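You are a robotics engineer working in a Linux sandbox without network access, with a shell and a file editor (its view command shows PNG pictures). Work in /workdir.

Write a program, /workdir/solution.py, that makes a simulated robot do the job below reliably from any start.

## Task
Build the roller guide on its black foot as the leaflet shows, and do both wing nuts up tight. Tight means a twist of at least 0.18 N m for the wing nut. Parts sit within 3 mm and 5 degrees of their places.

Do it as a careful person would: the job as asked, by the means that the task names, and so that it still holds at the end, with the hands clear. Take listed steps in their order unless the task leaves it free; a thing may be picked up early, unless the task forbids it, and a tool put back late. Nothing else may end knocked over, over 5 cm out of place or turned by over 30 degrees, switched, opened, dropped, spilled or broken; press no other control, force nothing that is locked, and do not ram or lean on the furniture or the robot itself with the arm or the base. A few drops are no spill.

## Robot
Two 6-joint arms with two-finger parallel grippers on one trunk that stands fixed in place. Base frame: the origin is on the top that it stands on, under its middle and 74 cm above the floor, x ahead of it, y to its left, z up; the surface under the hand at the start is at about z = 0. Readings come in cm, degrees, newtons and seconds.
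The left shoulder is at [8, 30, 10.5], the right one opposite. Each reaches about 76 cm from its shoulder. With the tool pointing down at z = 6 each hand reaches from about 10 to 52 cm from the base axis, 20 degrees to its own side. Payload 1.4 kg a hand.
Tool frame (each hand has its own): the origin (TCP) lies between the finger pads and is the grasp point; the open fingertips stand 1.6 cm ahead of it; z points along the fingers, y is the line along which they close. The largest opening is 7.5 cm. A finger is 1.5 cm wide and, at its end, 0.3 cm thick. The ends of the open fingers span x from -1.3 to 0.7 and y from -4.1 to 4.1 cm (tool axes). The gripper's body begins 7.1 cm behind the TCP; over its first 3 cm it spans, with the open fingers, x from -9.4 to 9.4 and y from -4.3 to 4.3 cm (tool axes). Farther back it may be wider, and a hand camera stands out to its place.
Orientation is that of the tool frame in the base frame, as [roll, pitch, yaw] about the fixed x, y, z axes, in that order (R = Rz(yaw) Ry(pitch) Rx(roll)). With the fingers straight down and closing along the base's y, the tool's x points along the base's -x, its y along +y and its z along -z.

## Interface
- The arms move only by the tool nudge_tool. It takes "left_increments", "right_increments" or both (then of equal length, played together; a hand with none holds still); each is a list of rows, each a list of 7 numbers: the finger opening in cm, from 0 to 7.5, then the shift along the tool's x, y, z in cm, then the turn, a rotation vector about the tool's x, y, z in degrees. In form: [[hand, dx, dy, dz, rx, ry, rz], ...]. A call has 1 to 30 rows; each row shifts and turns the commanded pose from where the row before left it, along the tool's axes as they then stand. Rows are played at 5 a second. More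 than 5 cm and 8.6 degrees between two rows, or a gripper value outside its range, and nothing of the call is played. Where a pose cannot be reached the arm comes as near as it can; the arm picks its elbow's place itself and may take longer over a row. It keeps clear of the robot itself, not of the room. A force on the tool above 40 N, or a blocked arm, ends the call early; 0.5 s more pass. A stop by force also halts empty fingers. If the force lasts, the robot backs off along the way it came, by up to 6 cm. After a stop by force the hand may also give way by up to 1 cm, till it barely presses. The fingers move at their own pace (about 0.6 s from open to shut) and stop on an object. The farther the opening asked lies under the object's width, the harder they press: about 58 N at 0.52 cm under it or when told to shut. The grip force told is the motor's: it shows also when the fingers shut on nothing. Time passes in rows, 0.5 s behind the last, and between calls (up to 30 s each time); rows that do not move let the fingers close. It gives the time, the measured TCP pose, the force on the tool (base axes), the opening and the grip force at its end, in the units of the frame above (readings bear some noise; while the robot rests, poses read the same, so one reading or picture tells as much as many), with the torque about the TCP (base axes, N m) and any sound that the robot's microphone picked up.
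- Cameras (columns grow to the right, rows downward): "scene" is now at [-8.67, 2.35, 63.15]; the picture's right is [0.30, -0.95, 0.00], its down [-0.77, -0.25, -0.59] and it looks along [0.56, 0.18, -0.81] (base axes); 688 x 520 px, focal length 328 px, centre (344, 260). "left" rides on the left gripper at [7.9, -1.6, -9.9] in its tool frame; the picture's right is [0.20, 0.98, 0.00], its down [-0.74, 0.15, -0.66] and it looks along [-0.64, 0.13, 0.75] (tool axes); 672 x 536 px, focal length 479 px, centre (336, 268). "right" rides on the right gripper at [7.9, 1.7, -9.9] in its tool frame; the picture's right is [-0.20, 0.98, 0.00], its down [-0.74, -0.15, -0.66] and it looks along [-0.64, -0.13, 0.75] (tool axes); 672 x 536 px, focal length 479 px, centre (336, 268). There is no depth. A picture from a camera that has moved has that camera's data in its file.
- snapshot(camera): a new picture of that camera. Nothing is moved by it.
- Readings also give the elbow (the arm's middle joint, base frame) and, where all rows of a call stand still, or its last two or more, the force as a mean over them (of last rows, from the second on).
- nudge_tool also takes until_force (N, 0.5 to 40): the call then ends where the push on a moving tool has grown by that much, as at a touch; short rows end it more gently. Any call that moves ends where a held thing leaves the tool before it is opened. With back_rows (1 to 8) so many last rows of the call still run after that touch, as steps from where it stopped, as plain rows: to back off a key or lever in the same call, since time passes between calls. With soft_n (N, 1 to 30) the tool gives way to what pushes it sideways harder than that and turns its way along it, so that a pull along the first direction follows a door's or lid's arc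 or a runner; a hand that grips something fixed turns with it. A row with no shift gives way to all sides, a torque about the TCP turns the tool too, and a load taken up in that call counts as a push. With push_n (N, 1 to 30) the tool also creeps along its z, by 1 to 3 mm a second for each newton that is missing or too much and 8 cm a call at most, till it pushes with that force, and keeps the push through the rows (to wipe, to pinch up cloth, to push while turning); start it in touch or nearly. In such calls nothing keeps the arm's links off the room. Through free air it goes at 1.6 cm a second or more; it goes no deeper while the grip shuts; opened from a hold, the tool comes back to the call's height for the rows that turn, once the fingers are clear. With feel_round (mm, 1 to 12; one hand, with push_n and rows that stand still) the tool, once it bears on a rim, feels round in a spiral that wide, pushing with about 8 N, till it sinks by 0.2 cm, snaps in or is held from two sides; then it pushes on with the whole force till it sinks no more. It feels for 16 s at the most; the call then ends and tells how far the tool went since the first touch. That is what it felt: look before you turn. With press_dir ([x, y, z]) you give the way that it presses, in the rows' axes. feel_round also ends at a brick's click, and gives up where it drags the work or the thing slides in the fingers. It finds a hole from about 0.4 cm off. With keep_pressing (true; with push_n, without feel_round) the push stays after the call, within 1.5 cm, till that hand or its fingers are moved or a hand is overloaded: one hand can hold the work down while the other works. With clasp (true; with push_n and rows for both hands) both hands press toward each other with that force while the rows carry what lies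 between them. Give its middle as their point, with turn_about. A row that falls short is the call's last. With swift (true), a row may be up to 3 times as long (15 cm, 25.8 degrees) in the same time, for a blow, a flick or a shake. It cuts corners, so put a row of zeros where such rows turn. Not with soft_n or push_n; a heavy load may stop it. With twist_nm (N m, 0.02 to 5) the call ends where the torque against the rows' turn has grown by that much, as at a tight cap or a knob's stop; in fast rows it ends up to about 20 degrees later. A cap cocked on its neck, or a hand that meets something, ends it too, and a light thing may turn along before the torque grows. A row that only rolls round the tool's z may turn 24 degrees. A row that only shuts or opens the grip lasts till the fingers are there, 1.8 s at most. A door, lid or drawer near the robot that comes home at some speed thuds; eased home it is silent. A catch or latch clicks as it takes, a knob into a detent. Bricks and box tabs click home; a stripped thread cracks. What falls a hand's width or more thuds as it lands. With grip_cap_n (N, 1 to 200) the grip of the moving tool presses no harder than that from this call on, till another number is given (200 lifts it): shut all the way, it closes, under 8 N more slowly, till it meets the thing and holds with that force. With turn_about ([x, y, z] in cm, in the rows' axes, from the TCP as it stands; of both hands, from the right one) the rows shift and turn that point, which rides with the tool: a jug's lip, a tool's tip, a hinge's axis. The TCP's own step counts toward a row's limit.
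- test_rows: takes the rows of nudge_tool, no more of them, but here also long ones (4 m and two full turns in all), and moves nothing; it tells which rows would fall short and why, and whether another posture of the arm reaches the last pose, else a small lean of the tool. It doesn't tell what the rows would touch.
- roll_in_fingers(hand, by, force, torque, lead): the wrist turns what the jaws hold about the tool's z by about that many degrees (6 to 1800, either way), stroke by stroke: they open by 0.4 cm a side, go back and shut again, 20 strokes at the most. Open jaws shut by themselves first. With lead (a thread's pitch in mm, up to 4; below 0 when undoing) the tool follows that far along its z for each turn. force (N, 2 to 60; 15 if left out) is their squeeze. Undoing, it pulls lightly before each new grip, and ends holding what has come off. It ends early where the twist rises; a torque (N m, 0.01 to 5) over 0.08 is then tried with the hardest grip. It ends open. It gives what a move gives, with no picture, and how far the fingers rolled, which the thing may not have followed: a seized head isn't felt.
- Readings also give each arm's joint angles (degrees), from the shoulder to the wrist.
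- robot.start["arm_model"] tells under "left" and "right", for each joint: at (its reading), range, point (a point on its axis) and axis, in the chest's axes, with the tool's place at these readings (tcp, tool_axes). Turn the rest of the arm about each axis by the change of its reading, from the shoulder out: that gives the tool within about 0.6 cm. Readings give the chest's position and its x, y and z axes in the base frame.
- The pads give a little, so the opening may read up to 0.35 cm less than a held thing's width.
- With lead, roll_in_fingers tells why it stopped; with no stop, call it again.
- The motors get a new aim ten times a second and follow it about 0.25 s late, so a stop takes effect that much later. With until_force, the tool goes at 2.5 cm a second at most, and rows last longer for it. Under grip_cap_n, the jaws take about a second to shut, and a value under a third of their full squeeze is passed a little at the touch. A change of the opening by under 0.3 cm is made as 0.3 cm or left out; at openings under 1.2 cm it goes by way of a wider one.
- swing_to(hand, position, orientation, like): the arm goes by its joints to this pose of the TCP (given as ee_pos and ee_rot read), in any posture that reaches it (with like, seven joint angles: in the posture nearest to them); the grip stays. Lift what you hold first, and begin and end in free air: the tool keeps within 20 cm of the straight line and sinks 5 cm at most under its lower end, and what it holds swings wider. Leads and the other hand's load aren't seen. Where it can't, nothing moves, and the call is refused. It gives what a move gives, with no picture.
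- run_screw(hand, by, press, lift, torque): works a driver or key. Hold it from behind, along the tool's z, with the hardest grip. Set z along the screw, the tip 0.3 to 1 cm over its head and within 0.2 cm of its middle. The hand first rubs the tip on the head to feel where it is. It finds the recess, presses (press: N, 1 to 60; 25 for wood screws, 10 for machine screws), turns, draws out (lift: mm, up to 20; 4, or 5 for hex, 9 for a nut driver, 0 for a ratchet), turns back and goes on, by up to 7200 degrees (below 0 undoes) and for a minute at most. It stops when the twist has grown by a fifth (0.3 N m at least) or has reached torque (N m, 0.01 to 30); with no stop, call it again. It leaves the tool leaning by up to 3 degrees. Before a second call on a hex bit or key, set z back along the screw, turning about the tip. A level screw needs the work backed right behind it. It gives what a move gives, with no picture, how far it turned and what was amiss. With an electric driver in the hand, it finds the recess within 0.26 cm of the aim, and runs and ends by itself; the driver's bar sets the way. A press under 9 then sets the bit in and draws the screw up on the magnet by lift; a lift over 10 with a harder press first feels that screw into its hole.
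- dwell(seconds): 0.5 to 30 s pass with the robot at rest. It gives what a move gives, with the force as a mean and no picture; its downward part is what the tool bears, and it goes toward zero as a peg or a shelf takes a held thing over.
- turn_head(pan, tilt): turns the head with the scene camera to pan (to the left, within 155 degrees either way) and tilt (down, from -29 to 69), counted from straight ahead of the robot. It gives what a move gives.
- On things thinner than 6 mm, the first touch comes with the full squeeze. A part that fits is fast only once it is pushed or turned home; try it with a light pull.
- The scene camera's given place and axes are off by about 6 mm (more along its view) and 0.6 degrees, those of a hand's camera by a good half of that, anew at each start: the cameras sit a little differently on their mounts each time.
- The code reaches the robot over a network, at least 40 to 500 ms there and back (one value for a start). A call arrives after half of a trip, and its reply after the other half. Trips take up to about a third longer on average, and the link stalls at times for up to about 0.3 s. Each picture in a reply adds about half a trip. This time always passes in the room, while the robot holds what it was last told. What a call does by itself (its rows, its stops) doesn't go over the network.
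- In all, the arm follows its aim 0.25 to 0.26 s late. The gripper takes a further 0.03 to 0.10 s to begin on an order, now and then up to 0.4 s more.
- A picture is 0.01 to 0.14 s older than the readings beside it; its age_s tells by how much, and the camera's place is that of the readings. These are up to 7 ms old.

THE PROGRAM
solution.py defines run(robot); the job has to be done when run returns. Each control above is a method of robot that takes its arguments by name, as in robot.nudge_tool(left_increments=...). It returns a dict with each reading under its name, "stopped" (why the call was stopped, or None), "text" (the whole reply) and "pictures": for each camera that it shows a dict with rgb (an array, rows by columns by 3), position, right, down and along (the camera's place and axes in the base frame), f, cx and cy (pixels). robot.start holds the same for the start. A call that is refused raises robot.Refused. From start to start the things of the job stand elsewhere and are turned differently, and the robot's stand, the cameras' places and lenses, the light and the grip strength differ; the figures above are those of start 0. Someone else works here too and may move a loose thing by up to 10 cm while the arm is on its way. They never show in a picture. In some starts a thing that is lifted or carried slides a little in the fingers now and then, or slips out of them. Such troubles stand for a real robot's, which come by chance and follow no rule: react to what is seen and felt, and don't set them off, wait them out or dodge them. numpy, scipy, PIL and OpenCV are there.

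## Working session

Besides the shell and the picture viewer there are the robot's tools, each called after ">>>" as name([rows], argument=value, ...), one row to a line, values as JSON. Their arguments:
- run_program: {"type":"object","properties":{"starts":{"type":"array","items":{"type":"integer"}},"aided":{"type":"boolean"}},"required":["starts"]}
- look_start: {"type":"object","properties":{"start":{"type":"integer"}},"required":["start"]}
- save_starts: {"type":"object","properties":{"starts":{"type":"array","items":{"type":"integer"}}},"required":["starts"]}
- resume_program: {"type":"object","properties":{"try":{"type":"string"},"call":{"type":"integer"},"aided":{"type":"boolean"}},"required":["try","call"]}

Start 0 reads:
time: 0.0
left_ee_pos: [39.88, 29.42, 10.73]
left_ee_rot: [-179.3, -0.2, -179.8]
left_contact_force: [-0.7, 0.5, -0.5]
left_wrist_torque: [0.02, -0.01, -0.01]
left_width: 7.51
left_grasp_force: 0.0
left_joint angles: [0.5, 25.0, 0.0, 78.1, 77.2, 89.3, 0.7]
left_elbow: [19.21, 29.9, 34.42]
right_ee_pos: [30.65, -29.53, 12.56]
right_ee_rot: [179.3, -0.7, 179.8]
right_contact_force: [-0.1, 0.2, -0.3]
right_wrist_torque: [0.02, -0.03, -0.01]
right_width: 7.51
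right_grasp_force: 0.0
right_joint angles: [0.5, 4.6, 0.0, 99.8, 76.3, 89.3, 0.7]
right_elbow: [10.1, -29.99, 36.8]
chest position: [-0.01, 0.02, 10.51]
chest axes: [[1.0, 0.0, 0.0], [0.0, 1.0, 0.0], [0.0, 0.0, 1.0]]
head pan, tilt: [17.8, 53.7]
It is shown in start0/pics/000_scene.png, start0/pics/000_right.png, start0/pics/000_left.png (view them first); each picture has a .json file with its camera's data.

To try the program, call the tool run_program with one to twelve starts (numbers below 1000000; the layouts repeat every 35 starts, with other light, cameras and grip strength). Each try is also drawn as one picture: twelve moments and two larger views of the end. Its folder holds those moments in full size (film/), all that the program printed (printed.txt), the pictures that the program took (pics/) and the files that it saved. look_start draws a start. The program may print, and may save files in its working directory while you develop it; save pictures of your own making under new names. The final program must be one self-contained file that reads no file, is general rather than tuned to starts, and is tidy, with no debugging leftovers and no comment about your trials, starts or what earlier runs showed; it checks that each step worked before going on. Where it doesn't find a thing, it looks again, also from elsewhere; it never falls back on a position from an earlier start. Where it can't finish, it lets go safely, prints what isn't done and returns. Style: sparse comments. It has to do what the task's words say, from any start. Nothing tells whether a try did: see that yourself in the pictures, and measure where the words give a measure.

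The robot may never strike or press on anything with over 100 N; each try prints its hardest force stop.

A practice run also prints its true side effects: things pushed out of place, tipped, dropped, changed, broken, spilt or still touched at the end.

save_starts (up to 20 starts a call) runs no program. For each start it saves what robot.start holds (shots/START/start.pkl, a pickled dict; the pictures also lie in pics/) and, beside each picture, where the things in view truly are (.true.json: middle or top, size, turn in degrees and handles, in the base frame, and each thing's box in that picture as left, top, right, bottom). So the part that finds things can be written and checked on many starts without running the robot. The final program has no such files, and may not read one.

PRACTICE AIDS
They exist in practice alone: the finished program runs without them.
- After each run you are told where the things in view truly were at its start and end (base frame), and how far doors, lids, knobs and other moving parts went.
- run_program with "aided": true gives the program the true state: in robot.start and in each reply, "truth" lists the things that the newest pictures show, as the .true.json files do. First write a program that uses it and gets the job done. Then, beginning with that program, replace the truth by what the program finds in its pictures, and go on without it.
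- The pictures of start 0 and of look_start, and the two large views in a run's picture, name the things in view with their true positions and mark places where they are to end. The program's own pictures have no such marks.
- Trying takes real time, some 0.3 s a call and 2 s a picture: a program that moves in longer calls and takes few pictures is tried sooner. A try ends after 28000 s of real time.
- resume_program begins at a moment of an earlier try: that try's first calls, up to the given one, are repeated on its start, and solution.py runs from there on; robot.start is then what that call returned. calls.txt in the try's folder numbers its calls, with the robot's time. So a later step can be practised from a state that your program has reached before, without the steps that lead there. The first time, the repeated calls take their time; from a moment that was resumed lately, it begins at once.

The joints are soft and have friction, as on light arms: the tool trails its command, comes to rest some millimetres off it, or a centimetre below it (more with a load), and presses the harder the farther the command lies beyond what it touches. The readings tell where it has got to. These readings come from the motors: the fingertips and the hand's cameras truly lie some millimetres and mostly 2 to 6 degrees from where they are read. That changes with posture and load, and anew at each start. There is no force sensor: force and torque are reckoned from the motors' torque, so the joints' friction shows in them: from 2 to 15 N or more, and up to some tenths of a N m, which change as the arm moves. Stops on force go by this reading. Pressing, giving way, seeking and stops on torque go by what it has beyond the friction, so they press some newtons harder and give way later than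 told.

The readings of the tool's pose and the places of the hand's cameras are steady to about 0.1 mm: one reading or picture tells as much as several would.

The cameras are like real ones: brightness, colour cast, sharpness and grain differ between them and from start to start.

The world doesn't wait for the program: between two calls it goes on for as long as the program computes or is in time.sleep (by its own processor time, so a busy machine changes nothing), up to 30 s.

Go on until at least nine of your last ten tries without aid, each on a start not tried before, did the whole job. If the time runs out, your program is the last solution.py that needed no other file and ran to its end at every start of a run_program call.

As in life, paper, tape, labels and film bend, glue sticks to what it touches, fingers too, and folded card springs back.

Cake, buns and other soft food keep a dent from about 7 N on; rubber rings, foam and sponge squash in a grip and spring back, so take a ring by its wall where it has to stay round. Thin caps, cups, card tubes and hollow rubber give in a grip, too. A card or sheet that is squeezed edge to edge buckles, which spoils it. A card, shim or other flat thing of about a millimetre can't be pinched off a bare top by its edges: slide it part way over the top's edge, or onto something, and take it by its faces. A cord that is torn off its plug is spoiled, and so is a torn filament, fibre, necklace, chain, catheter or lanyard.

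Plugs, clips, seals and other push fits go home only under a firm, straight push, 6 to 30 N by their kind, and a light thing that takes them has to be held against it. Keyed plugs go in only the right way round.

```bash
cd /workdir; ls -laR . | head -50; cat start0/pics/*.json; nproc; free -g; python3 -V
```

```text
.:
total 16
drwxr-xr-x  4 agent agent 4096 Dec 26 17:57 .
drwxr-xr-x 22 root  root  4096 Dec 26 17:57 ..
drwxr-xr-x  2 agent agent 4096 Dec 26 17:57 pics
drwxr-xr-x  3 agent agent 4096 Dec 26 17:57 start0

./pics:
total 8
drwxr-xr-x 2 agent agent 4096 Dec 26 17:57 .
drwxr-xr-x 4 agent agent 4096 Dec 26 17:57 ..

./start0:
total 12
drwxr-xr-x 3 agent agent 4096 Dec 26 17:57 .
drwxr-xr-x 4 agent agent 4096 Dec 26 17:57 ..
drwxr-xr-x 2 agent agent 4096 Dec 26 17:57 pics

./start0/pics:
total 1272
drwxr-xr-x 2 agent agent   4096 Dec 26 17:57 .
drwxr-xr-x 3 agent agent   4096 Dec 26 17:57 ..
-rw-r--r-- 1 agent agent    195 Jan  1  1970 000_left.json
-rw-r--r-- 1 agent agent 416015 Jan  1  1970 000_left.png
-rw-r--r-- 1 agent agent    197 Jan  1  1970 000_right.json
-rw-r--r-- 1 agent agent 413074 Jan  1  1970 000_right.png
-rw-r--r-- 1 agent agent    193 Jan  1  1970 000_scene.json
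-rw-r--r-- 1 agent agent 447013 Jan  1  1970 000_scene.png
{"position": [32.05, 27.83, 20.82], "right": [-0.2047, 0.9787, -0.0124], "down": [0.741, 0.1632, 0.6514], "along": [0.6396, 0.1243, -0.7586], "f": 479.3, "cx": 336.0, "cy": 268.0, "age_s": 0.015}{"position": [22.89, -27.87, 22.48], "right": [0.2077, 0.9782, 0.0084], "down": [0.7459, -0.1639, 0.6455], "along": [0.6328, -0.1278, -0.7637], "f": 479.3, "cx": 336.0, "cy": 268.0, "age_s": 0.035}{"position": [-8.67, 2.35, 63.15], "right": [0.305, -0.9524, 0.0], "down": [-0.7672, -0.2457, -0.5925], "along": [0.5642, 0.1807, -0.8056], "f": 327.7, "cx": 344.0, "cy": 260.0, "age_s": 0.014}2
               total        used        free      shared  buff/cache   available
Mem:               3           0           3           0           0           3
Swap:              0           0           0
Python 3.13.15
```

View /workdir/start0/pics/000_scene.png

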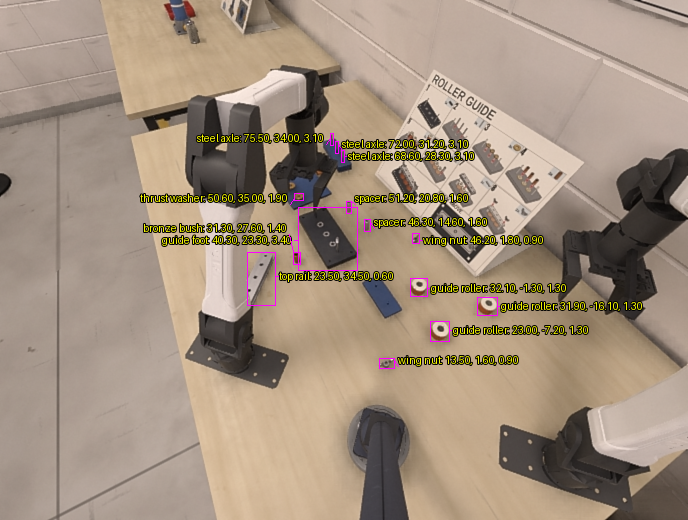

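View /workdir/start0/pics/000_right.png

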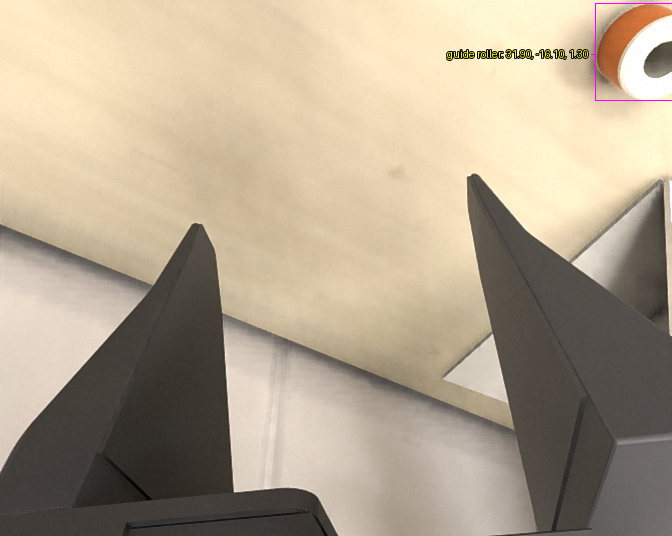

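View /workdir/start0/pics/000_left.png

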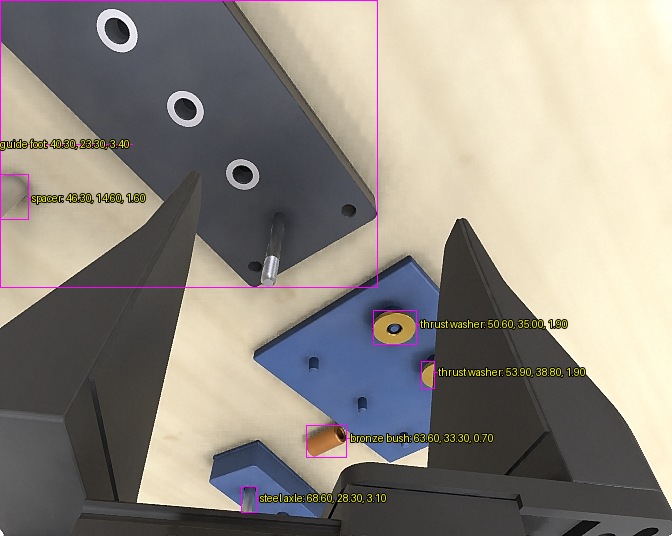

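>>> save_starts(starts=[0,1,2,3,4,5,6,7,8,9,10,11,12,13,14,15,16,17,18,19])

```text
shots/0: start.pkl, pics/000_scene.true.json, pics/000_right.true.json, pics/000_left.true.json
shots/1: start.pkl, pics/000_scene.true.json, pics/000_right.true.json, pics/000_left.true.json
shots/2: start.pkl, pics/000_scene.true.json, pics/000_right.true.json, pics/000_left.true.json
shots/3: start.pkl, pics/000_scene.true.json, pics/000_right.true.json, pics/000_left.true.json
shots/4: start.pkl, pics/000_scene.true.json, pics/000_right.true.json, pics/000_left.true.json
shots/5: start.pkl, pics/000_scene.true.json, pics/000_right.true.json, pics/000_left.true.json
shots/6: start.pkl, pics/000_scene.true.json, pics/000_right.true.json, pics/000_left.true.json
shots/7: start.pkl, pics/000_scene.true.json, pics/000_right.true.json, pics/000_left.true.json
shots/8: start.pkl, pics/000_scene.true.json, pics/000_right.true.json, pics/000_left.true.json
shots/9: start.pkl, pics/000_scene.true.json, pics/000_right.true.json, pics/000_left.true.json
shots/10: start.pkl, pics/000_scene.true.json, pics/000_right.true.json, pics/000_left.true.json
shots/11: start.pkl, pics/000_scene.true.json, pics/000_right.true.json, pics/000_left.true.json
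shots/12: start.pkl, pics/000_scene.true.json, pics/000_right.true.json, pics/000_left.true.json
shots/13: start.pkl, pics/000_scene.true.json, pics/000_right.true.json, pics/000_left.true.json
shots/14: start.pkl, pics/000_scene.true.json, pics/000_right.true.json, pics/000_left.true.json
shots/15: start.pkl, pics/000_scene.true.json, pics/000_right.true.json, pics/000_left.true.json
shots/16: start.pkl, pics/000_scene.true.json, pics/000_right.true.json, pics/000_left.true.json
shots/17: start.pkl, pics/000_scene.true.json, pics/000_right.true.json, pics/000_left.true.json
shots/18: start.pkl, pics/000_scene.true.json, pics/000_right.true.json, pics/000_left.true.json
shots/19: start.pkl, pics/000_scene.true.json, pics/000_right.true.json, pics/000_left.true.json
```

>>> look_start(start=1)

```text
time: 0.0
left_ee_pos: [19.67, 52.46, 12.8]
left_ee_rot: [179.9, -0.2, -179.8]
left_contact_force: [0.0, -0.1, -0.8]
left_wrist_torque: [0.01, 0.01, 0.01]
left_width: 7.49
left_grasp_force: 0.0
left_joint angles: [-51.1, 3.6, 0.0, 100.2, 76.3, 90.2, -50.8]
left_elbow: [8.33, 32.81, 36.91]
right_ee_pos: [39.21, -29.49, 12.62]
right_ee_rot: [179.4, -1.9, 179.9]
right_contact_force: [-0.2, 0.2, 0.6]
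right_wrist_torque: [0.03, 0.0, 0.0]
right_width: 7.49
right_grasp_force: 0.0
right_joint angles: [0.5, 25.3, 0.0, 73.7, 82.9, 89.4, 0.6]
right_elbow: [19.3, -29.9, 34.41]
chest position: [0.0, -0.01, 10.51]
chest axes: [[1.0, 0.0, 0.0], [0.0, 1.0, 0.0], [0.0, 0.0, 1.0]]
head pan, tilt: [23.2, 56.7]
pictures: runs/002_start1/pics/000_scene.png, runs/002_start1/pics/000_right.png, runs/002_start1/pics/000_left.png
```

```bash
cd /workdir; cat shots/0/pics/000_scene.true.json; echo; python3 -c "
import pickle
d=pickle.load(open('shots/0/start.pkl','rb'))
for k,v in d.items():
    if k=='pictures':
        for c,p in v.items(): print(c,{a:(b if a!='rgb' else b.shape) for a,b in p.items()})
    else: print(k,':',v)
"; pip list 2>/dev/null
```

```text
{"time_s": 0.0, "things": [{"name": "guide foot", "centre": [40.3, 23.3, 3.4], "size": [18.0, 8.0, 6.7], "yaw": -135.0, "tilt": 0, "foot_top_z": [0.0, 6.7], "box": [298, 207, 357, 270]}, {"name": "steel axle", "centre": [75.5, 34.0, 3.1], "size": [0.8, 0.8, 5.4], "yaw": -140.0, "tilt": 0, "foot_top_z": [0.4, 5.8], "box": [330, 133, 333, 145]}, {"name": "guide roller", "centre": [31.9, -16.1, 1.3], "size": [3.2, 3.2, 2.6], "yaw": 147.0, "tilt": 0, "foot_top_z": [0.0, 2.6], "box": [477, 297, 497, 315]}, {"name": "steel axle", "centre": [72.0, 31.2, 3.1], "size": [0.8, 0.8, 5.4], "yaw": -140.0, "tilt": 0, "foot_top_z": [0.4, 5.8], "box": [335, 141, 338, 153]}, {"name": "thrust washer", "centre": [53.9, 38.8, 1.9], "size": [2.4, 2.4, 0.3], "yaw": -131.0, "tilt": 0, "foot_top_z": [1.7, 2.0]}, {"name": "bronze bush", "centre": [31.3, 27.6, 1.4], "size": [1.4, 1.4, 2.8], "yaw": -86.0, "tilt": 0, "foot_top_z": [0.0, 2.8], "box": [293, 252, 300, 264]}, {"name": "guide roller", "centre": [23.0, -7.2, 1.3], "size": [3.2, 3.2, 2.6], "yaw":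 -165.0, "tilt": 0, "foot_top_z": [0.0, 2.6], "box": [430, 321, 449, 341]}, {"name": "steel axle", "centre": [68.6, 28.3, 3.1], "size": [0.8, 0.8, 5.4], "yaw": -140.0, "tilt": 0, "foot_top_z": [0.4, 5.8], "box": [341, 150, 344, 162]}, {"name": "thrust washer", "centre": [50.6, 35.0, 1.9], "size": [2.4, 2.4, 0.3], "yaw": -131.0, "tilt": 0, "foot_top_z": [1.7, 2.0], "box": [294, 193, 303, 200]}, {"name": "bronze bush", "centre": [63.6, 33.3, 0.7], "size": [1.4, 1.4, 2.8], "yaw": -131.0, "tilt": 90, "foot_top_z": [-0.2, 1.5]}, {"name": "guide roller", "centre": [32.1, -1.3, 1.3], "size": [3.2, 3.2, 2.6], "yaw": -90.0, "tilt": 0, "foot_top_z": [0.0, 2.6], "box": [410, 278, 427, 296]}, {"name": "top rail", "centre": [23.5, 34.5, 0.6], "size": [14.8, 3.8, 1.2], "yaw": 4.0, "tilt": 0, "foot_top_z": [0.0, 1.2], "box": [247, 252, 275, 305]}, {"name": "spacer", "centre": [46.3, 14.6, 1.6], "size": [1.3, 1.3, 3.2], "yaw": -37.0, "tilt": 0, "foot_top_z": [0.0, 3.2], "box": [364, 219, 370, 231]}, {"name": "spacer", "centre": [51.2, 20.8, 1.6], "size": [1.3, 1.3, 3.2], "yaw": -23.0, "tilt": 0, "foot_top_z": [0.0, 3.2], "box": [346, 201, 351, 213]}, {"name": "wing nut", "centre": [13.5, 1.6, 0.9], "size": [3.2, 1.4, 1.7], "yaw": -50.0, "tilt": 0, "foot_top_z": [0.0, 1.7], "box": [379, 358, 394, 368]}, {"name": "wing nut", "centre": [46.2, 1.8, 0.9], "size": [3.2, 1.4, 1.7], "yaw": 166.0, "tilt": 0, "foot_top_z": [0.0, 1.7], "box": [412, 233, 419, 243]}]}
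stopped : None
text : time: 0.0
left_ee_pos: [39.88, 29.42, 10.73]
left_ee_rot: [-179.3, -0.2, -179.8]
left_contact_force: [-0.7, 0.5, -0.5]
left_wrist_torque: [0.02, -0.01, -0.01]
left_width: 7.51
left_grasp_force: 0.0
left_joint angles: [0.5, 25.0, 0.0, 78.1, 77.2, 89.3, 0.7]
left_elbow: [19.21, 29.9, 34.42]
right_ee_pos: [30.65, -29.53, 12.56]
right_ee_rot: [179.3, -0.7, 179.8]
right_contact_force: [-0.1, 0.2, -0.3]
right_wrist_torque: [0.02, -0.03, -0.01]
right_width: 7.51
right_grasp_force: 0.0
right_joint angles: [0.5, 4.6, 0.0, 99.8, 76.3, 89.3, 0.7]
right_elbow: [10.1, -29.99, 36.8]
chest position: [-0.01, 0.02, 10.51]
chest axes: [[1.0, 0.0, 0.0], [0.0, 1.0, 0.0], [0.0, 0.0, 1.0]]
head pan, tilt: [17.8, 53.7]
time : 0.0
left_ee_pos : [39.88, 29.42, 10.73]
left_ee_rot : [-179.3, -0.2, -179.8]
left_contact_force : [-0.7, 0.5, -0.5]
left_wrist_torque : [0.02, -0.01, -0.01]
left_width : 7.51
left_grasp_force : 0.0
left_joint angles : [0.5, 25.0, 0.0, 78.1, 77.2, 89.3, 0.7]
left_elbow : [19.21, 29.9, 34.42]
right_ee_pos : [30.65, -29.53, 12.56]
right_ee_rot : [179.3, -0.7, 179.8]
right_contact_force : [-0.1, 0.2, -0.3]
right_wrist_torque : [0.02, -0.03, -0.01]
right_width : 7.51
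right_grasp_force : 0.0
right_joint angles : [0.5, 4.6, 0.0, 99.8, 76.3, 89.3, 0.7]
right_elbow : [10.1, -29.99, 36.8]
chest position : [-0.01, 0.02, 10.51]
chest axes : [[1.0, 0.0, 0.0], [0.0, 1.0, 0.0], [0.0, 0.0, 1.0]]
head pan, tilt : [17.8, 53.7]
scene {'position': array([-8.67,  2.35, 63.15]), 'right': array([ 0.305 , -0.9524,  0.    ]), 'down': array([-0.7672, -0.2457, -0.5925]), 'along': array([ 0.5642,  0.1807, -0.8056]), 'f': 327.7, 'cx': 344.0, 'cy': 260.0, 'age_s': 0.014, 'rgb': (520, 688, 3)}
right {'position': array([ 22.89, -27.87,  22.48]), 'right': array([0.2077, 0.9782, 0.0084]), 'down': array([ 0.7459, -0.1639,  0.6455]), 'along': array([ 0.6328, -0.1278, -0.7637]), 'f': 479.3, 'cx': 336.0, 'cy': 268.0, 'age_s': 0.035, 'rgb': (536, 672, 3)}
left {'position': array([32.05, 27.83, 20.82]), 'right': array([-0.2047,  0.9787, -0.0124]), 'down': array([0.741 , 0.1632, 0.6514]), 'along': array([ 0.6396,  0.1243, -0.7586]), 'f': 479.3, 'cx': 336.0, 'cy': 268.0, 'age_s': 0.015, 'rgb': (536, 672, 3)}
arm_model : {'left': {'at': [0.52, 24.99, 0.0, 78.08, 77.16, 89.26, 0.7], 'range': [[-148.0, 173.0], [-88.0, 118.0], [0.0, 0.0], [2.0, 175.0], [-88.0, 88.0], [2.0, 178.0], [-118.0, 118.0]], 'point': [[6.0, 30.0, -4.09], [8.0, 29.98, 0.0], [8.0, 29.98, 0.0], [19.15, 29.88, 23.93], [44.37, 29.65, 24.24], [48.29, 29.61, 16.82], [44.33, 29.6, 13.31]], 'axis': [[0.0, 0.0, -1.0], [0.0091, 1.0, 0.0], [0.0, 0.0, 0.0], [0.0091, 1.0, 0.0], [0.0091, 1.0, 0.0], [1.0, -0.0091, -0.0039], [0.004, 0.0129, 0.9999]], 'slides': [False, False, False, False, False, False, False], 'tcp': [39.88, 29.42, 0.23], 'tool_axes': [[-1.0, -0.003, 0.0041], [-0.0031, 0.9999, -0.0129], [-0.004, -0.0129, -0.9999]]}, 'right': {'at': [0.52, 4.62, 0.0, 99.79, 76.3, 89.34, 0.73], 'range': [[-148.0, 173.0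], [-88.0, 118.0], [0.0, 0.0], [2.0, 175.0], [-88.0, 88.0], [2.0, 178.0], [-118.0, 118.0]], 'point': [[6.0, -30.0, -4.09], [8.0, -29.98, 0.0], [8.0, -29.98, 0.0], [10.12, -29.96, 26.32], [35.35, -29.73, 26.03], [39.2, -29.7, 18.58], [35.21, -29.69, 15.1]], 'axis': [[0.0, 0.0, 1.0], [-0.0091, 1.0, 0.0], [0.0, 0.0, 0.0], [-0.0091, 1.0, 0.0], [-0.0091, 1.0, 0.0], [-0.9999, -0.0091, 0.0124], [-0.0125, 0.0114, -0.9999]], 'slides': [False, False, False, False, False, False, False], 'tcp': [30.65, -29.53, 2.06], 'tool_axes': [[-0.9999, 0.0036, 0.0126], [0.0038, 0.9999, 0.0114], [-0.0125, 0.0114, -0.9999]]}}
```

View /workdir/runs/002_start1/pics/000_scene.png

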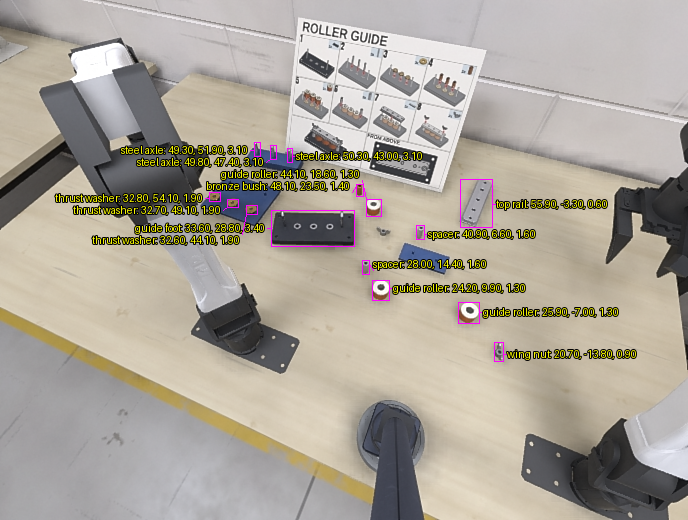

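```bash
cd /workdir; mkdir -p dev v; python3 -c "
from PIL import Image
im=Image.open('shots/1/pics/000_scene.png').crop((270,10,500,200)).resize((1150,950),Image.LANCZOS); im.save('v/a.png')
"
cat > dev/lst.py <<'E'
import json,glob,sys,pickle
for s in map(int,sys.argv[1:]):
    T={}
    for f in glob.glob(f'shots/{s}/pics/*.true.json'):
        for t in json.load(open(f))['things']:
            T[(t['name'],tuple(t['centre']))]=t
    d=pickle.load(open(f'shots/{s}/start.pkl','rb'))
    print('==',s,'L',d['left_ee_pos'],'R',d['right_ee_pos'],d['head pan, tilt'])
    by={}
    for (n,c),t in sorted(T.items()):
        by.setdefault(n,[]).append(f"({c[0]:.0f},{c[1]:.0f},{c[2]}"+(f" y{t['yaw']:.0f}" if n in('guide foot','top rail') else '')+(f" T{t['tilt']}" if t['tilt'] else '')+')')
    print('  '+' | '.join(n.split()[-1]+' '+''.join(v) for n,v in by.items()))
E
python3 dev/lst.py $(seq 0 19)
```

```text
== 0 L [39.88, 29.42, 10.73] R [30.65, -29.53, 12.56] [17.8, 53.7]
  bush (31,28,1.4)(64,33,0.7 T90) | foot (40,23,3.4 y-135) | roller (23,-7,1.3)(32,-16,1.3)(32,-1,1.3) | spacer (46,15,1.6)(51,21,1.6) | axle (69,28,3.1)(72,31,3.1)(76,34,3.1) | washer (51,35,1.9)(54,39,1.9) | rail (24,34,0.6 y4) | nut (14,2,0.9)(46,2,0.9)
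== 1 L [19.67, 52.46, 12.8] R [39.21, -29.49, 12.62] [23.2, 56.7]
  bush (25,56,1.4)(48,24,1.4) | foot (34,29,3.4 y-69) | roller (24,10,1.3)(26,-7,1.3)(44,19,1.3) | spacer (28,14,1.6)(41,7,1.6) | axle (49,52,3.1)(50,47,3.1)(50,43,3.1) | washer (33,44,1.9)(33,49,1.9)(33,54,1.9) | rail (56,-3,0.6 y-5) | nut (21,-14,0.9)
== 2 L [39.94, 29.48, 11.75] R [39.62, -29.57, 12.3] [4.9, 59.9]
  bush (20,21,1.4)(22,1,1.4)(49,12,1.4) | foot (39,12,3.4 y84) | roller (13,-15,1.3)(29,-14,1.3)(47,-36,1.3) | spacer (25,9,1.6)(28,-1,1.6) | axle (46,28,3.1)(48,33,3.1)(49,37,3.1) | washer (26,34,1.9)(29,38,1.9) | rail (35,-23,0.6 y-166) | nut (32,-33,0.9)
== 3 L [39.34, 29.49, 11.61] R [39.87, -29.47, 12.04] [9.8, 63.8]
  stand (40,33,1.1) | bush (19,27,1.4)(46,20,1.4) | foot (15,9,3.4 y-117) | roller (21,-15,1.3)(27,12,1.3)(34,14,1.3) | spacer (26,-20,1.6)(42,-20,1.6) | axle (39,29,3.1)(40,33,3.1)(41,38,3.1) | washer (20,48,1.9) | rail (39,-7,0.6 y-99) | nut (15,-9,0.9)(41,12,0.9)
== 4 L [25.83, 47.68, 11.3] R [39.88, -29.42, 12.15] [9.9, 53.7]
  bush (33,44,2.2)(34,14,1.4)(40,17,1.4) | foot (30,25,3.4 y-171) | roller (26,13,1.3)(29,-2,1.3)(51,-25,1.3) | spacer (35,4,1.6)(36,8,1.6) | axle (43,44,3.1)(45,40,3.1)(47,36,3.1) | washer (24,45,1.9)(24,40,1.9)(25,35,1.9) | rail (46,11,0.6 y-90)
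== 5 L [39.9, 29.47, 11.59] R [39.9, -29.47, 12.17] [14.8, 54.1]
  bush (45,13,1.4)(46,19,1.4) | board (29,36,1.0) | foot (27,17,3.4 y74) | roller (23,-10,1.3)(25,-3,1.3)(42,-10,1.3) | spacer (46,-7,1.6)(49,8,1.6) | axle (44,45,3.1)(45,40,3.1) | washer (26,36,1.9)(27,31,1.9) | rail (51,-22,0.6 y-133) | nut (37,6,0.9)(50,13,0.9)
== 6 L [39.71, 29.52, 11.56] R [39.85, -29.43, 12.07] [4.5, 61.9]
  bush (34,7,1.4)(52,21,1.4) | foot (32,20,3.4 y98) | roller (28,0,1.3)(36,-20,1.3)(44,-21,1.3) | spacer (13,11,1.6)(17,-26,1.6) | axle (46,35,3.1)(47,39,3.1)(49,43,3.1) | washer (31,43,1.9)(32,38,1.9) | rail (47,2,0.6 y-71) | nut (7,14,0.9)(20,-21,0.9)
== 7 L [39.8, 29.48, 11.56] R [39.88, -29.41, 12.05] [19.3, 54.1]
  stand (45,34,1.1) | bush (30,2,1.4)(35,6,1.4) | foot (32,20,3.4 y92) | roller (17,-13,1.3)(21,17,1.3)(22,-20,1.3) | spacer (29,-20,1.6)(43,2,1.6) | axle (44,38,3.1)(45,34,3.1)(46,29,3.1) | washer (21,34,1.9) | rail (52,-17,0.6 y128) | nut (10,1,0.9)(19,4,0.9)
== 8 L [20.13, 52.2, 11.42] R [39.74, -29.43, 12.1] [11.2, 63.1]
  bush (29,60,1.4)(33,62,1.4)(43,36,1.4) | foot (40,23,3.4 y167) | roller (18,12,1.3)(28,-12,1.3)(28,4,1.3) | spacer (20,-11,1.6)(22,29,1.6) | axle (42,52,3.1)(44,47,3.1)(45,43,3.1) | washer (22,41,1.9)(24,45,1.9)(26,50,1.9) | rail (40,11,0.6 y11)
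== 9 L [39.33, 29.58, 12.03] R [39.81, -29.47, 12.1] [3.5, 58.6]
  bush (32,19,1.4)(42,18,1.4)(42,9,1.4) | foot (28,2,3.4 y144) | roller (12,10,1.3)(29,-15,1.3)(38,-29,1.3) | spacer (42,-15,1.6)(46,2,1.6) | axle (42,39,3.1)(42,34,3.1)(42,30,3.1) | washer (26,26,1.9)(26,31,1.9)(26,36,1.9) | rail (35,-43,0.6 y-161)
== 10 L [39.89, 29.44, 12.62] R [29.95, -24.23, 12.55] [0.7, 63.2]
  bush (26,35,1.4)(28,-1,1.4)(51,29,1.4) | foot (20,10,3.4 y-146) | roller (12,-9,1.3)(34,6,1.3)(43,-1,1.3) | spacer (26,-20,1.6)(37,-14,1.6) | axle (54,14,3.1) | washer (37,20,1.9)(40,24,1.9)(44,27,1.9) | rail (23,-33,0.6 y166) | nut (-9,-12,0.9)(23,1,0.9)
== 11 L [39.32, 29.56, 11.85] R [40.02, -29.5, 11.99] [11.7, 64.6]
  stand (40,36,1.1) | bush (37,17,1.4)(38,25,1.4) | foot (20,12,3.4 y128) | roller (14,-17,1.3)(40,11,1.3)(54,-13,1.3) | spacer (44,-20,1.6)(45,2,1.6) | axle (39,40,3.1)(40,36,3.1)(41,32,3.1) | washer (23,35,1.9) | rail (39,-11,0.6 y-89) | nut (28,-30,0.9)(38,4,0.9)
== 12 L [39.84, 29.55, 12.89] R [39.88, -29.46, 12.63] [0.7, 58.7]
  bush (10,20,1.4)(22,18,1.4)(53,-1,1.4) | foot (30,4,3.4 y78) | roller (15,-9,1.3)(25,-19,1.3)(41,16,1.3) | spacer (27,-25,1.6)(28,-36,1.6) | axle (51,26,3.1)(52,30,3.1)(53,35,3.1) | washer (35,38,1.9)(35,33,1.9)(35,28,1.9) | rail (50,-22,0.6 y-83)
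== 13 L [39.9, 29.5, 11.45] R [39.8, -29.48, 12.2] [7.0, 56.7]
  bush (12,20,1.4)(22,35,1.4) | board (32,38,1.0) | foot (37,22,3.4 y180) | roller (24,20,1.3)(37,12,1.3)(45,-4,1.3) | spacer (32,6,1.6)(39,-23,1.6) | axle (48,44,3.1)(49,36,3.1) | washer (28,37,1.9)(29,32,1.9) | rail (27,-19,0.6 y161) | nut (26,11,0.9)(28,-31,0.9)
== 14 L [39.75, 29.47, 11.61] R [39.83, -29.47, 12.12] [8.1, 59.3]
  bush (16,30,1.4)(35,10,1.4)(37,5,1.4) | foot (22,18,3.4 y15) | roller (23,-20,1.3)(27,-5,1.3)(42,-28,1.3) | spacer (38,-19,1.6)(46,10,1.6) | axle (46,39,3.1)(46,35,3.1)(47,30,3.1) | washer (28,37,1.9) | rail (45,-3,0.6 y98) | nut (14,-15,0.9)(15,2,0.9)
== 15 L [22.48, 50.82, 11.49] R [39.9, -29.59, 12.11] [16.4, 54.1]
  bush (18,34,1.4)(46,37,1.4)(48,58,1.4) | foot (35,28,3.4 y-163) | roller (20,14,1.3)(26,-5,1.3)(37,-27,1.3) | spacer (39,-3,2.4)(43,16,1.6) | axle (44,43,3.1)(45,48,3.1)(45,52,3.1) | washer (26,42,1.9)(26,48,1.9)(27,52,1.9) | rail (24,6,0.6 y-7)
== 16 L [39.8, 29.48, 11.53] R [39.85, -29.49, 12.12] [7.4, 50.7]
  bush (32,25,1.4)(37,19,1.4)(41,7,1.4) | foot (21,7,3.4 y86) | roller (41,13,1.3)(42,-1,1.3)(54,-14,1.3) | spacer (18,-11,1.6)(30,0,1.6) | axle (44,27,3.1)(44,31,3.1)(45,36,3.1) | washer (27,33,1.9)(29,38,1.9) | rail (42,-33,0.6 y80) | nut (30,5,0.9)
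== 17 L [39.69, 29.47, 11.63] R [39.85, -29.46, 12.12] [15.0, 59.5]
  stand (45,50,1.1) | bush (25,26,1.4)(34,20,1.4)(54,55,1.4) | foot (13,10,3.4 y-81) | roller (22,-22,1.3)(28,13,1.3)(44,11,1.3) | spacer (28,20,1.6)(29,28,1.6) | axle (44,46,3.1) | washer (19,48,1.9)(22,53,1.9) | rail (55,-16,0.6 y-173) | nut (39,17,0.9)(44,20,0.9)
== 18 L [39.75, 29.45, 10.76] R [40.0, -29.51, 12.04] [12.8, 61.5]
  bush (25,55,1.4)(32,26,1.4)(42,33,1.4) | foot (24,12,3.4 y100) | roller (23,-28,1.3)(28,-17,1.3)(43,-9,1.3) | spacer (42,-27,1.6)(48,14,1.6) | axle (46,48,3.1)(46,44,3.1) | washer (28,36,1.9)(28,41,1.9) | rail (41,22,0.6 y-88) | nut (35,9,0.9)(36,-14,0.9)
== 19 L [39.67, 29.5, 11.49] R [39.86, -29.49, 12.06] [7.3, 55.2]
  stand (46,37,1.1) | bush (31,9,1.4)(45,16,1.4) | board (32,40,1.0) | foot (28,19,3.4 y-169) | roller (16,10,1.3)(19,-9,1.3)(31,-1,1.3) | spacer (49,-3,1.6)(50,20,1.6) | axle (43,33,3.1) | washer (29,40,1.9)(29,34,1.9) | rail (33,-25,0.6 y-128) | nut (30,-6,0.9)(39,2,0.9)
```

View /workdir/v/a.png

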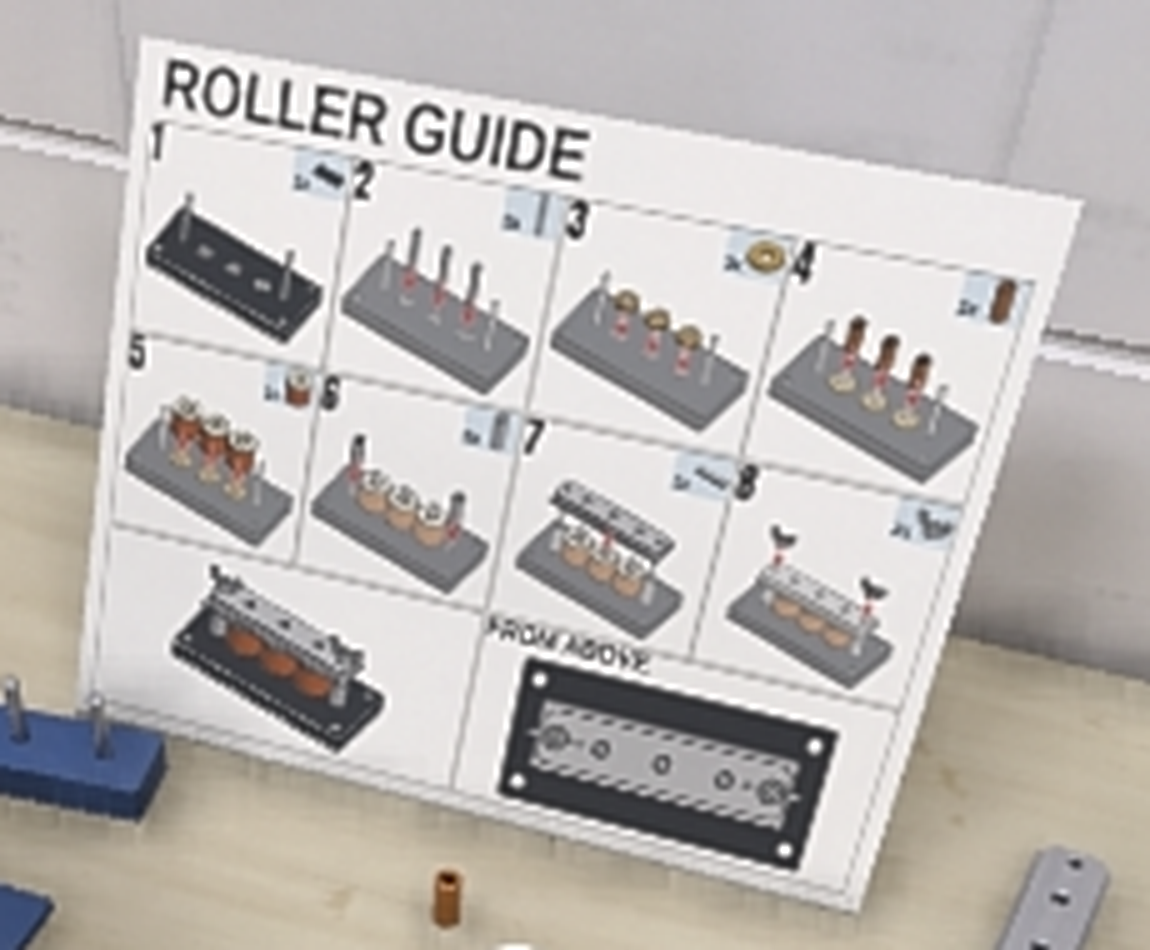

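>>> save_starts(starts=[20,21,22,23,24,25,26,27,28,29,30,31,32,33,34])

```text
shots/20: start.pkl, pics/000_scene.true.json, pics/000_right.true.json, pics/000_left.true.json
shots/21: start.pkl, pics/000_scene.true.json, pics/000_right.true.json, pics/000_left.true.json
shots/22: start.pkl, pics/000_scene.true.json, pics/000_right.true.json, pics/000_left.true.json
shots/23: start.pkl, pics/000_scene.true.json, pics/000_right.true.json, pics/000_left.true.json
shots/24: start.pkl, pics/000_scene.true.json, pics/000_right.true.json, pics/000_left.true.json
shots/25: start.pkl, pics/000_scene.true.json, pics/000_right.true.json, pics/000_left.true.json
shots/26: start.pkl, pics/000_scene.true.json, pics/000_right.true.json, pics/000_left.true.json
shots/27: start.pkl, pics/000_scene.true.json, pics/000_right.true.json, pics/000_left.true.json
shots/28: start.pkl, pics/000_scene.true.json, pics/000_right.true.json, pics/000_left.true.json
shots/29: start.pkl, pics/000_scene.true.json, pics/000_right.true.json, pics/000_left.true.json
shots/30: start.pkl, pics/000_scene.true.json, pics/000_right.true.json, pics/000_left.true.json
shots/31: start.pkl, pics/000_scene.true.json, pics/000_right.true.json, pics/000_left.true.json
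shots/32: start.pkl, pics/000_scene.true.json, pics/000_right.true.json, pics/000_left.true.json
shots/33: start.pkl, pics/000_scene.true.json, pics/000_right.true.json, pics/000_left.true.json
shots/34: start.pkl, pics/000_scene.true.json, pics/000_right.true.json, pics/000_left.true.json
```

```bash
cd /workdir; python3 dev/lst.py $(seq 20 34); cat > dev/mont.py <<'E'
import sys
from PIL import Image, ImageDraw
def mont(files,out,cols=3,scale=1.0,labels=None):
    ims=[Image.open(f).convert('RGB') if isinstance(f,str) else Image.fromarray(f) for f in files]
    w=int(max(i.width for i in ims)*scale);h=int(max(i.height for i in ims)*scale)
    rows=(len(ims)+cols-1)//cols
    M=Image.new('RGB',(w*cols,h*rows))
    for k,i in enumerate(ims):
        j=i.resize((int(i.width*scale),int(i.height*scale)),Image.LANCZOS)
        ImageDraw.Draw(j).text((3,3),str(labels[k]) if labels else (files[k][-22:] if isinstance(files[k],str) else str(k)),fill=(255,0,255))
        M.paste(j,(w*(k%cols),h*(k//cols)))
    M.save(out)
if __name__=='__main__':
    mont(sys.argv[4:],sys.argv[1],int(sys.argv[2]),float(sys.argv[3]))
E
python3 dev/mont.py v/a.png 3 0.9 shots/{2,3,4,9,10,17}/pics/000_scene.png
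```

```text
== 20 L [39.69, 29.45, 11.49] R [40.02, -29.51, 12.03] [12.6, 54.7]
  bush (18,22,1.4)(28,22,1.4)(33,35,1.4) | foot (23,11,3.4 y172) | roller (18,-12,1.3)(21,-4,1.3)(35,-28,1.3) | spacer (30,-5,1.6)(33,2,1.6) | axle (46,36,3.1)(47,40,3.1)(48,45,3.1) | washer (18,29,1.9) | rail (48,-2,0.6 y-102) | nut (45,14,0.9)(46,26,0.9)
== 21 L [39.3, 29.46, 12.51] R [39.5, -29.51, 12.68] [6.7, 57.1]
  bush (35,29,2.2)(41,30,0.7 T90) | foot (19,23,3.4 y92) | roller (28,-24,1.3)(29,-16,1.3)(30,-2,1.3) | spacer (25,2,1.6)(46,-12,1.6) | axle (45,34,3.1)(45,30,3.1)(45,25,3.1) | washer (29,24,1.9)(30,29,1.9)(30,34,1.9) | rail (42,9,0.6 y121) | nut (44,-5,0.9)
== 22 L [39.79, 29.47, 11.63] R [39.83, -29.5, 12.12] [5.6, 60.6]
  bush (20,25,1.4)(44,4,1.4) | foot (24,14,3.4 y-8) | roller (29,-8,1.3)(42,16,1.3)(44,8,1.3) | spacer (18,-13,1.6)(38,23,1.6) | axle (48,26,3.1)(48,30,3.1)(48,35,3.1) | washer (31,34,1.9)(31,39,1.9)(31,29,1.9) | rail (36,-24,0.6 y-6) | nut (52,-14,0.9)
== 23 L [39.77, 29.45, 11.56] R [39.82, -29.56, 12.07] [12.7, 54.0]
  stand (45,38,1.1) | bush (29,30,1.4)(45,26,1.4) | foot (32,19,3.4 y3) | roller (22,6,1.3)(33,-22,1.3)(40,-28,1.3) | spacer (19,21,1.6)(31,5,1.6) | axle (45,34,3.1)(45,38,3.1)(46,43,3.1) | washer (30,39,1.9) | rail (43,-2,0.6 y91) | nut (26,-10,0.9)(54,-11,0.9)
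== 24 L [39.85, 29.48, 11.63] R [39.76, -29.5, 12.16] [35.0, 62.9]
  bush (40,41,1.4)(43,26,1.4)(50,27,1.4) | foot (34,20,3.4 y100) | roller (16,11,1.3)(18,-4,1.3)(27,6,1.3) | spacer (32,-15,1.6)(37,-9,1.6) | axle (46,35,3.1)(47,40,3.1)(48,44,3.1) | washer (14,45,1.9)(16,50,1.9)(18,54,1.9) | rail (46,-5,0.6 y93)
== 25 L [20.89, 51.66, 11.48] R [39.83, -29.52, 12.09] [19.4, 57.4]
  bush (28,29,1.4) | foot (37,15,3.4 y0) | roller (17,11,1.3)(18,18,1.3)(30,3,1.3) | spacer (31,26,1.6)(44,6,1.6) | axle (46,36,3.1)(46,40,3.1)(47,44,3.1) | washer (26,37,1.9)(26,42,1.9)(26,47,1.9) | rail (47,-9,0.6 y-49) | nut (21,1,0.9)(30,-13,0.9)
== 26 L [39.73, 29.43, 10.94] R [39.93, -29.47, 12.61] [-8.2, 56.1]
  bush (37,8,1.4)(37,13,1.4)(44,-5,1.4) | foot (18,9,3.4 y51) | roller (23,-39,1.3)(30,-31,1.3)(43,-26,1.3) | spacer (32,-4,1.6)(45,3,1.6) | axle (45,26,3.1)(45,30,3.1)(45,35,3.1) | washer (24,35,1.9)(27,31,1.9)(30,27,1.9) | rail (51,-17,0.6 y72)
== 27 L [39.75, 29.42, 11.56] R [39.79, -29.54, 12.08] [-12.6, 55.2]
  bush (14,24,1.4)(30,8,1.4)(37,8,1.4) | foot (28,-2,3.4 y-14) | roller (20,9,1.3)(23,-15,1.3)(56,-22,1.3) | spacer (46,-36,1.6) | axle (44,13,3.1)(44,17,3.1)(44,22,3.1) | washer (29,16,1.9)(30,20,1.9)(30,25,1.9) | rail (28,-34,0.6 y107) | nut (42,3,0.9)
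== 28 L [39.68, 29.47, 13.03] R [39.46, -29.5, 12.76] [7.1, 54.0]
  bush (36,46,1.4)(40,11,1.4)(66,32,1.4) | foot (50,14,3.4 y-53) | roller (20,2,1.3)(41,27,1.3)(46,6,1.3) | spacer (16,-22,1.6)(27,18,1.6) | axle (64,21,3.1)(67,24,3.1)(71,27,3.1) | washer (50,36,1.9)(54,39,1.9)(59,41,1.9) | rail (38,-19,0.6 y2)
== 29 L [39.68, 29.51, 11.47] R [39.84, -29.46, 12.05] [-0.6, 53.6]
  bush (9,15,1.4)(40,22,1.4)(43,8,1.4) | foot (30,6,3.4 y-157) | roller (29,-32,1.3)(40,-33,1.3) | spacer (25,-4,1.6)(39,-13,1.6) | axle (45,28,3.1)(45,32,3.1)(45,36,3.1) | washer (27,20,1.9)(27,25,1.9)(28,30,1.9) | rail (47,-8,0.6 y-108) | nut (13,-7,0.9)
== 30 L [39.62, 29.55, 11.5] R [39.88, -29.47, 12.08] [5.0, 49.4]
  bush (19,16,1.4)(21,22,1.4)(31,32,2.2) | foot (36,13,3.4 y-2) | roller (30,-9,1.3)(47,1,1.3)(50,-7,1.3) | spacer (12,-8,1.6)(33,4,1.6) | axle (41,32,3.1)(42,28,3.1)(42,23,3.1) | washer (22,34,1.9) | rail (50,-16,0.6 y4) | nut (36,-34,0.9)(55,-24,0.9)
== 31 L [39.66, 29.53, 11.79] R [39.99, -29.42, 12.41] [4.4, 61.2]
  bush (18,13,1.4)(29,21,1.4)(40,25,1.4) | foot (33,7,3.4 y102) | roller (8,2,1.3)(15,5,1.3)(44,7,1.3) | spacer (18,-18,1.6)(43,1,1.6) | axle (42,45,3.1)(44,41,3.1)(45,37,3.1) | washer (21,36,1.9)(22,32,1.9) | rail (40,-34,0.6 y15) | nut (40,-25,0.9)
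== 32 L [39.96, 29.55, 10.45] R [39.42, -29.53, 12.76] [13.6, 53.6]
  bush (49,23,1.4)(61,16,1.4)(74,34,1.4) | board (60,33,1.0) | foot (37,31,3.4 y-33) | roller (25,10,1.3)(28,-23,1.3)(52,20,1.3) | spacer (17,-3,1.6)(22,19,1.6) | washer (54,32,1.9)(58,35,1.9)(61,39,1.9) | rail (49,8,0.6 y-129) | nut (12,-11,0.9)(34,-3,0.9)
== 33 L [39.7, 29.48, 11.16] R [39.99, -29.5, 11.99] [14.5, 56.5]
  bush (27,39,1.4)(49,27,2.2) | foot (38,20,3.4 y-42) | roller (3,12,1.3)(15,-9,1.3)(24,-18,1.3) | spacer (15,9,1.6)(16,-2,1.6) | axle (68,26,3.1)(69,30,3.1)(70,34,3.1) | washer (46,32,1.9)(50,36,1.9)(53,39,1.9) | rail (37,-16,0.6 y139) | nut (32,14,0.9)
== 34 L [39.72, 29.42, 11.6] R [39.81, -29.42, 12.08] [12.7, 62.9]
  bush (18,29,1.4)(20,24,1.4)(52,27,1.4) | foot (30,14,3.4 y-91) | roller (23,-8,1.3)(39,-31,1.3)(48,-15,1.3) | spacer (21,12,1.6)(48,12,1.6) | axle (42,31,3.1)(43,36,3.1)(44,40,3.1) | washer (27,39,1.9)(27,34,1.9)(28,29,1.9) | rail (50,-27,0.6 y117)
```

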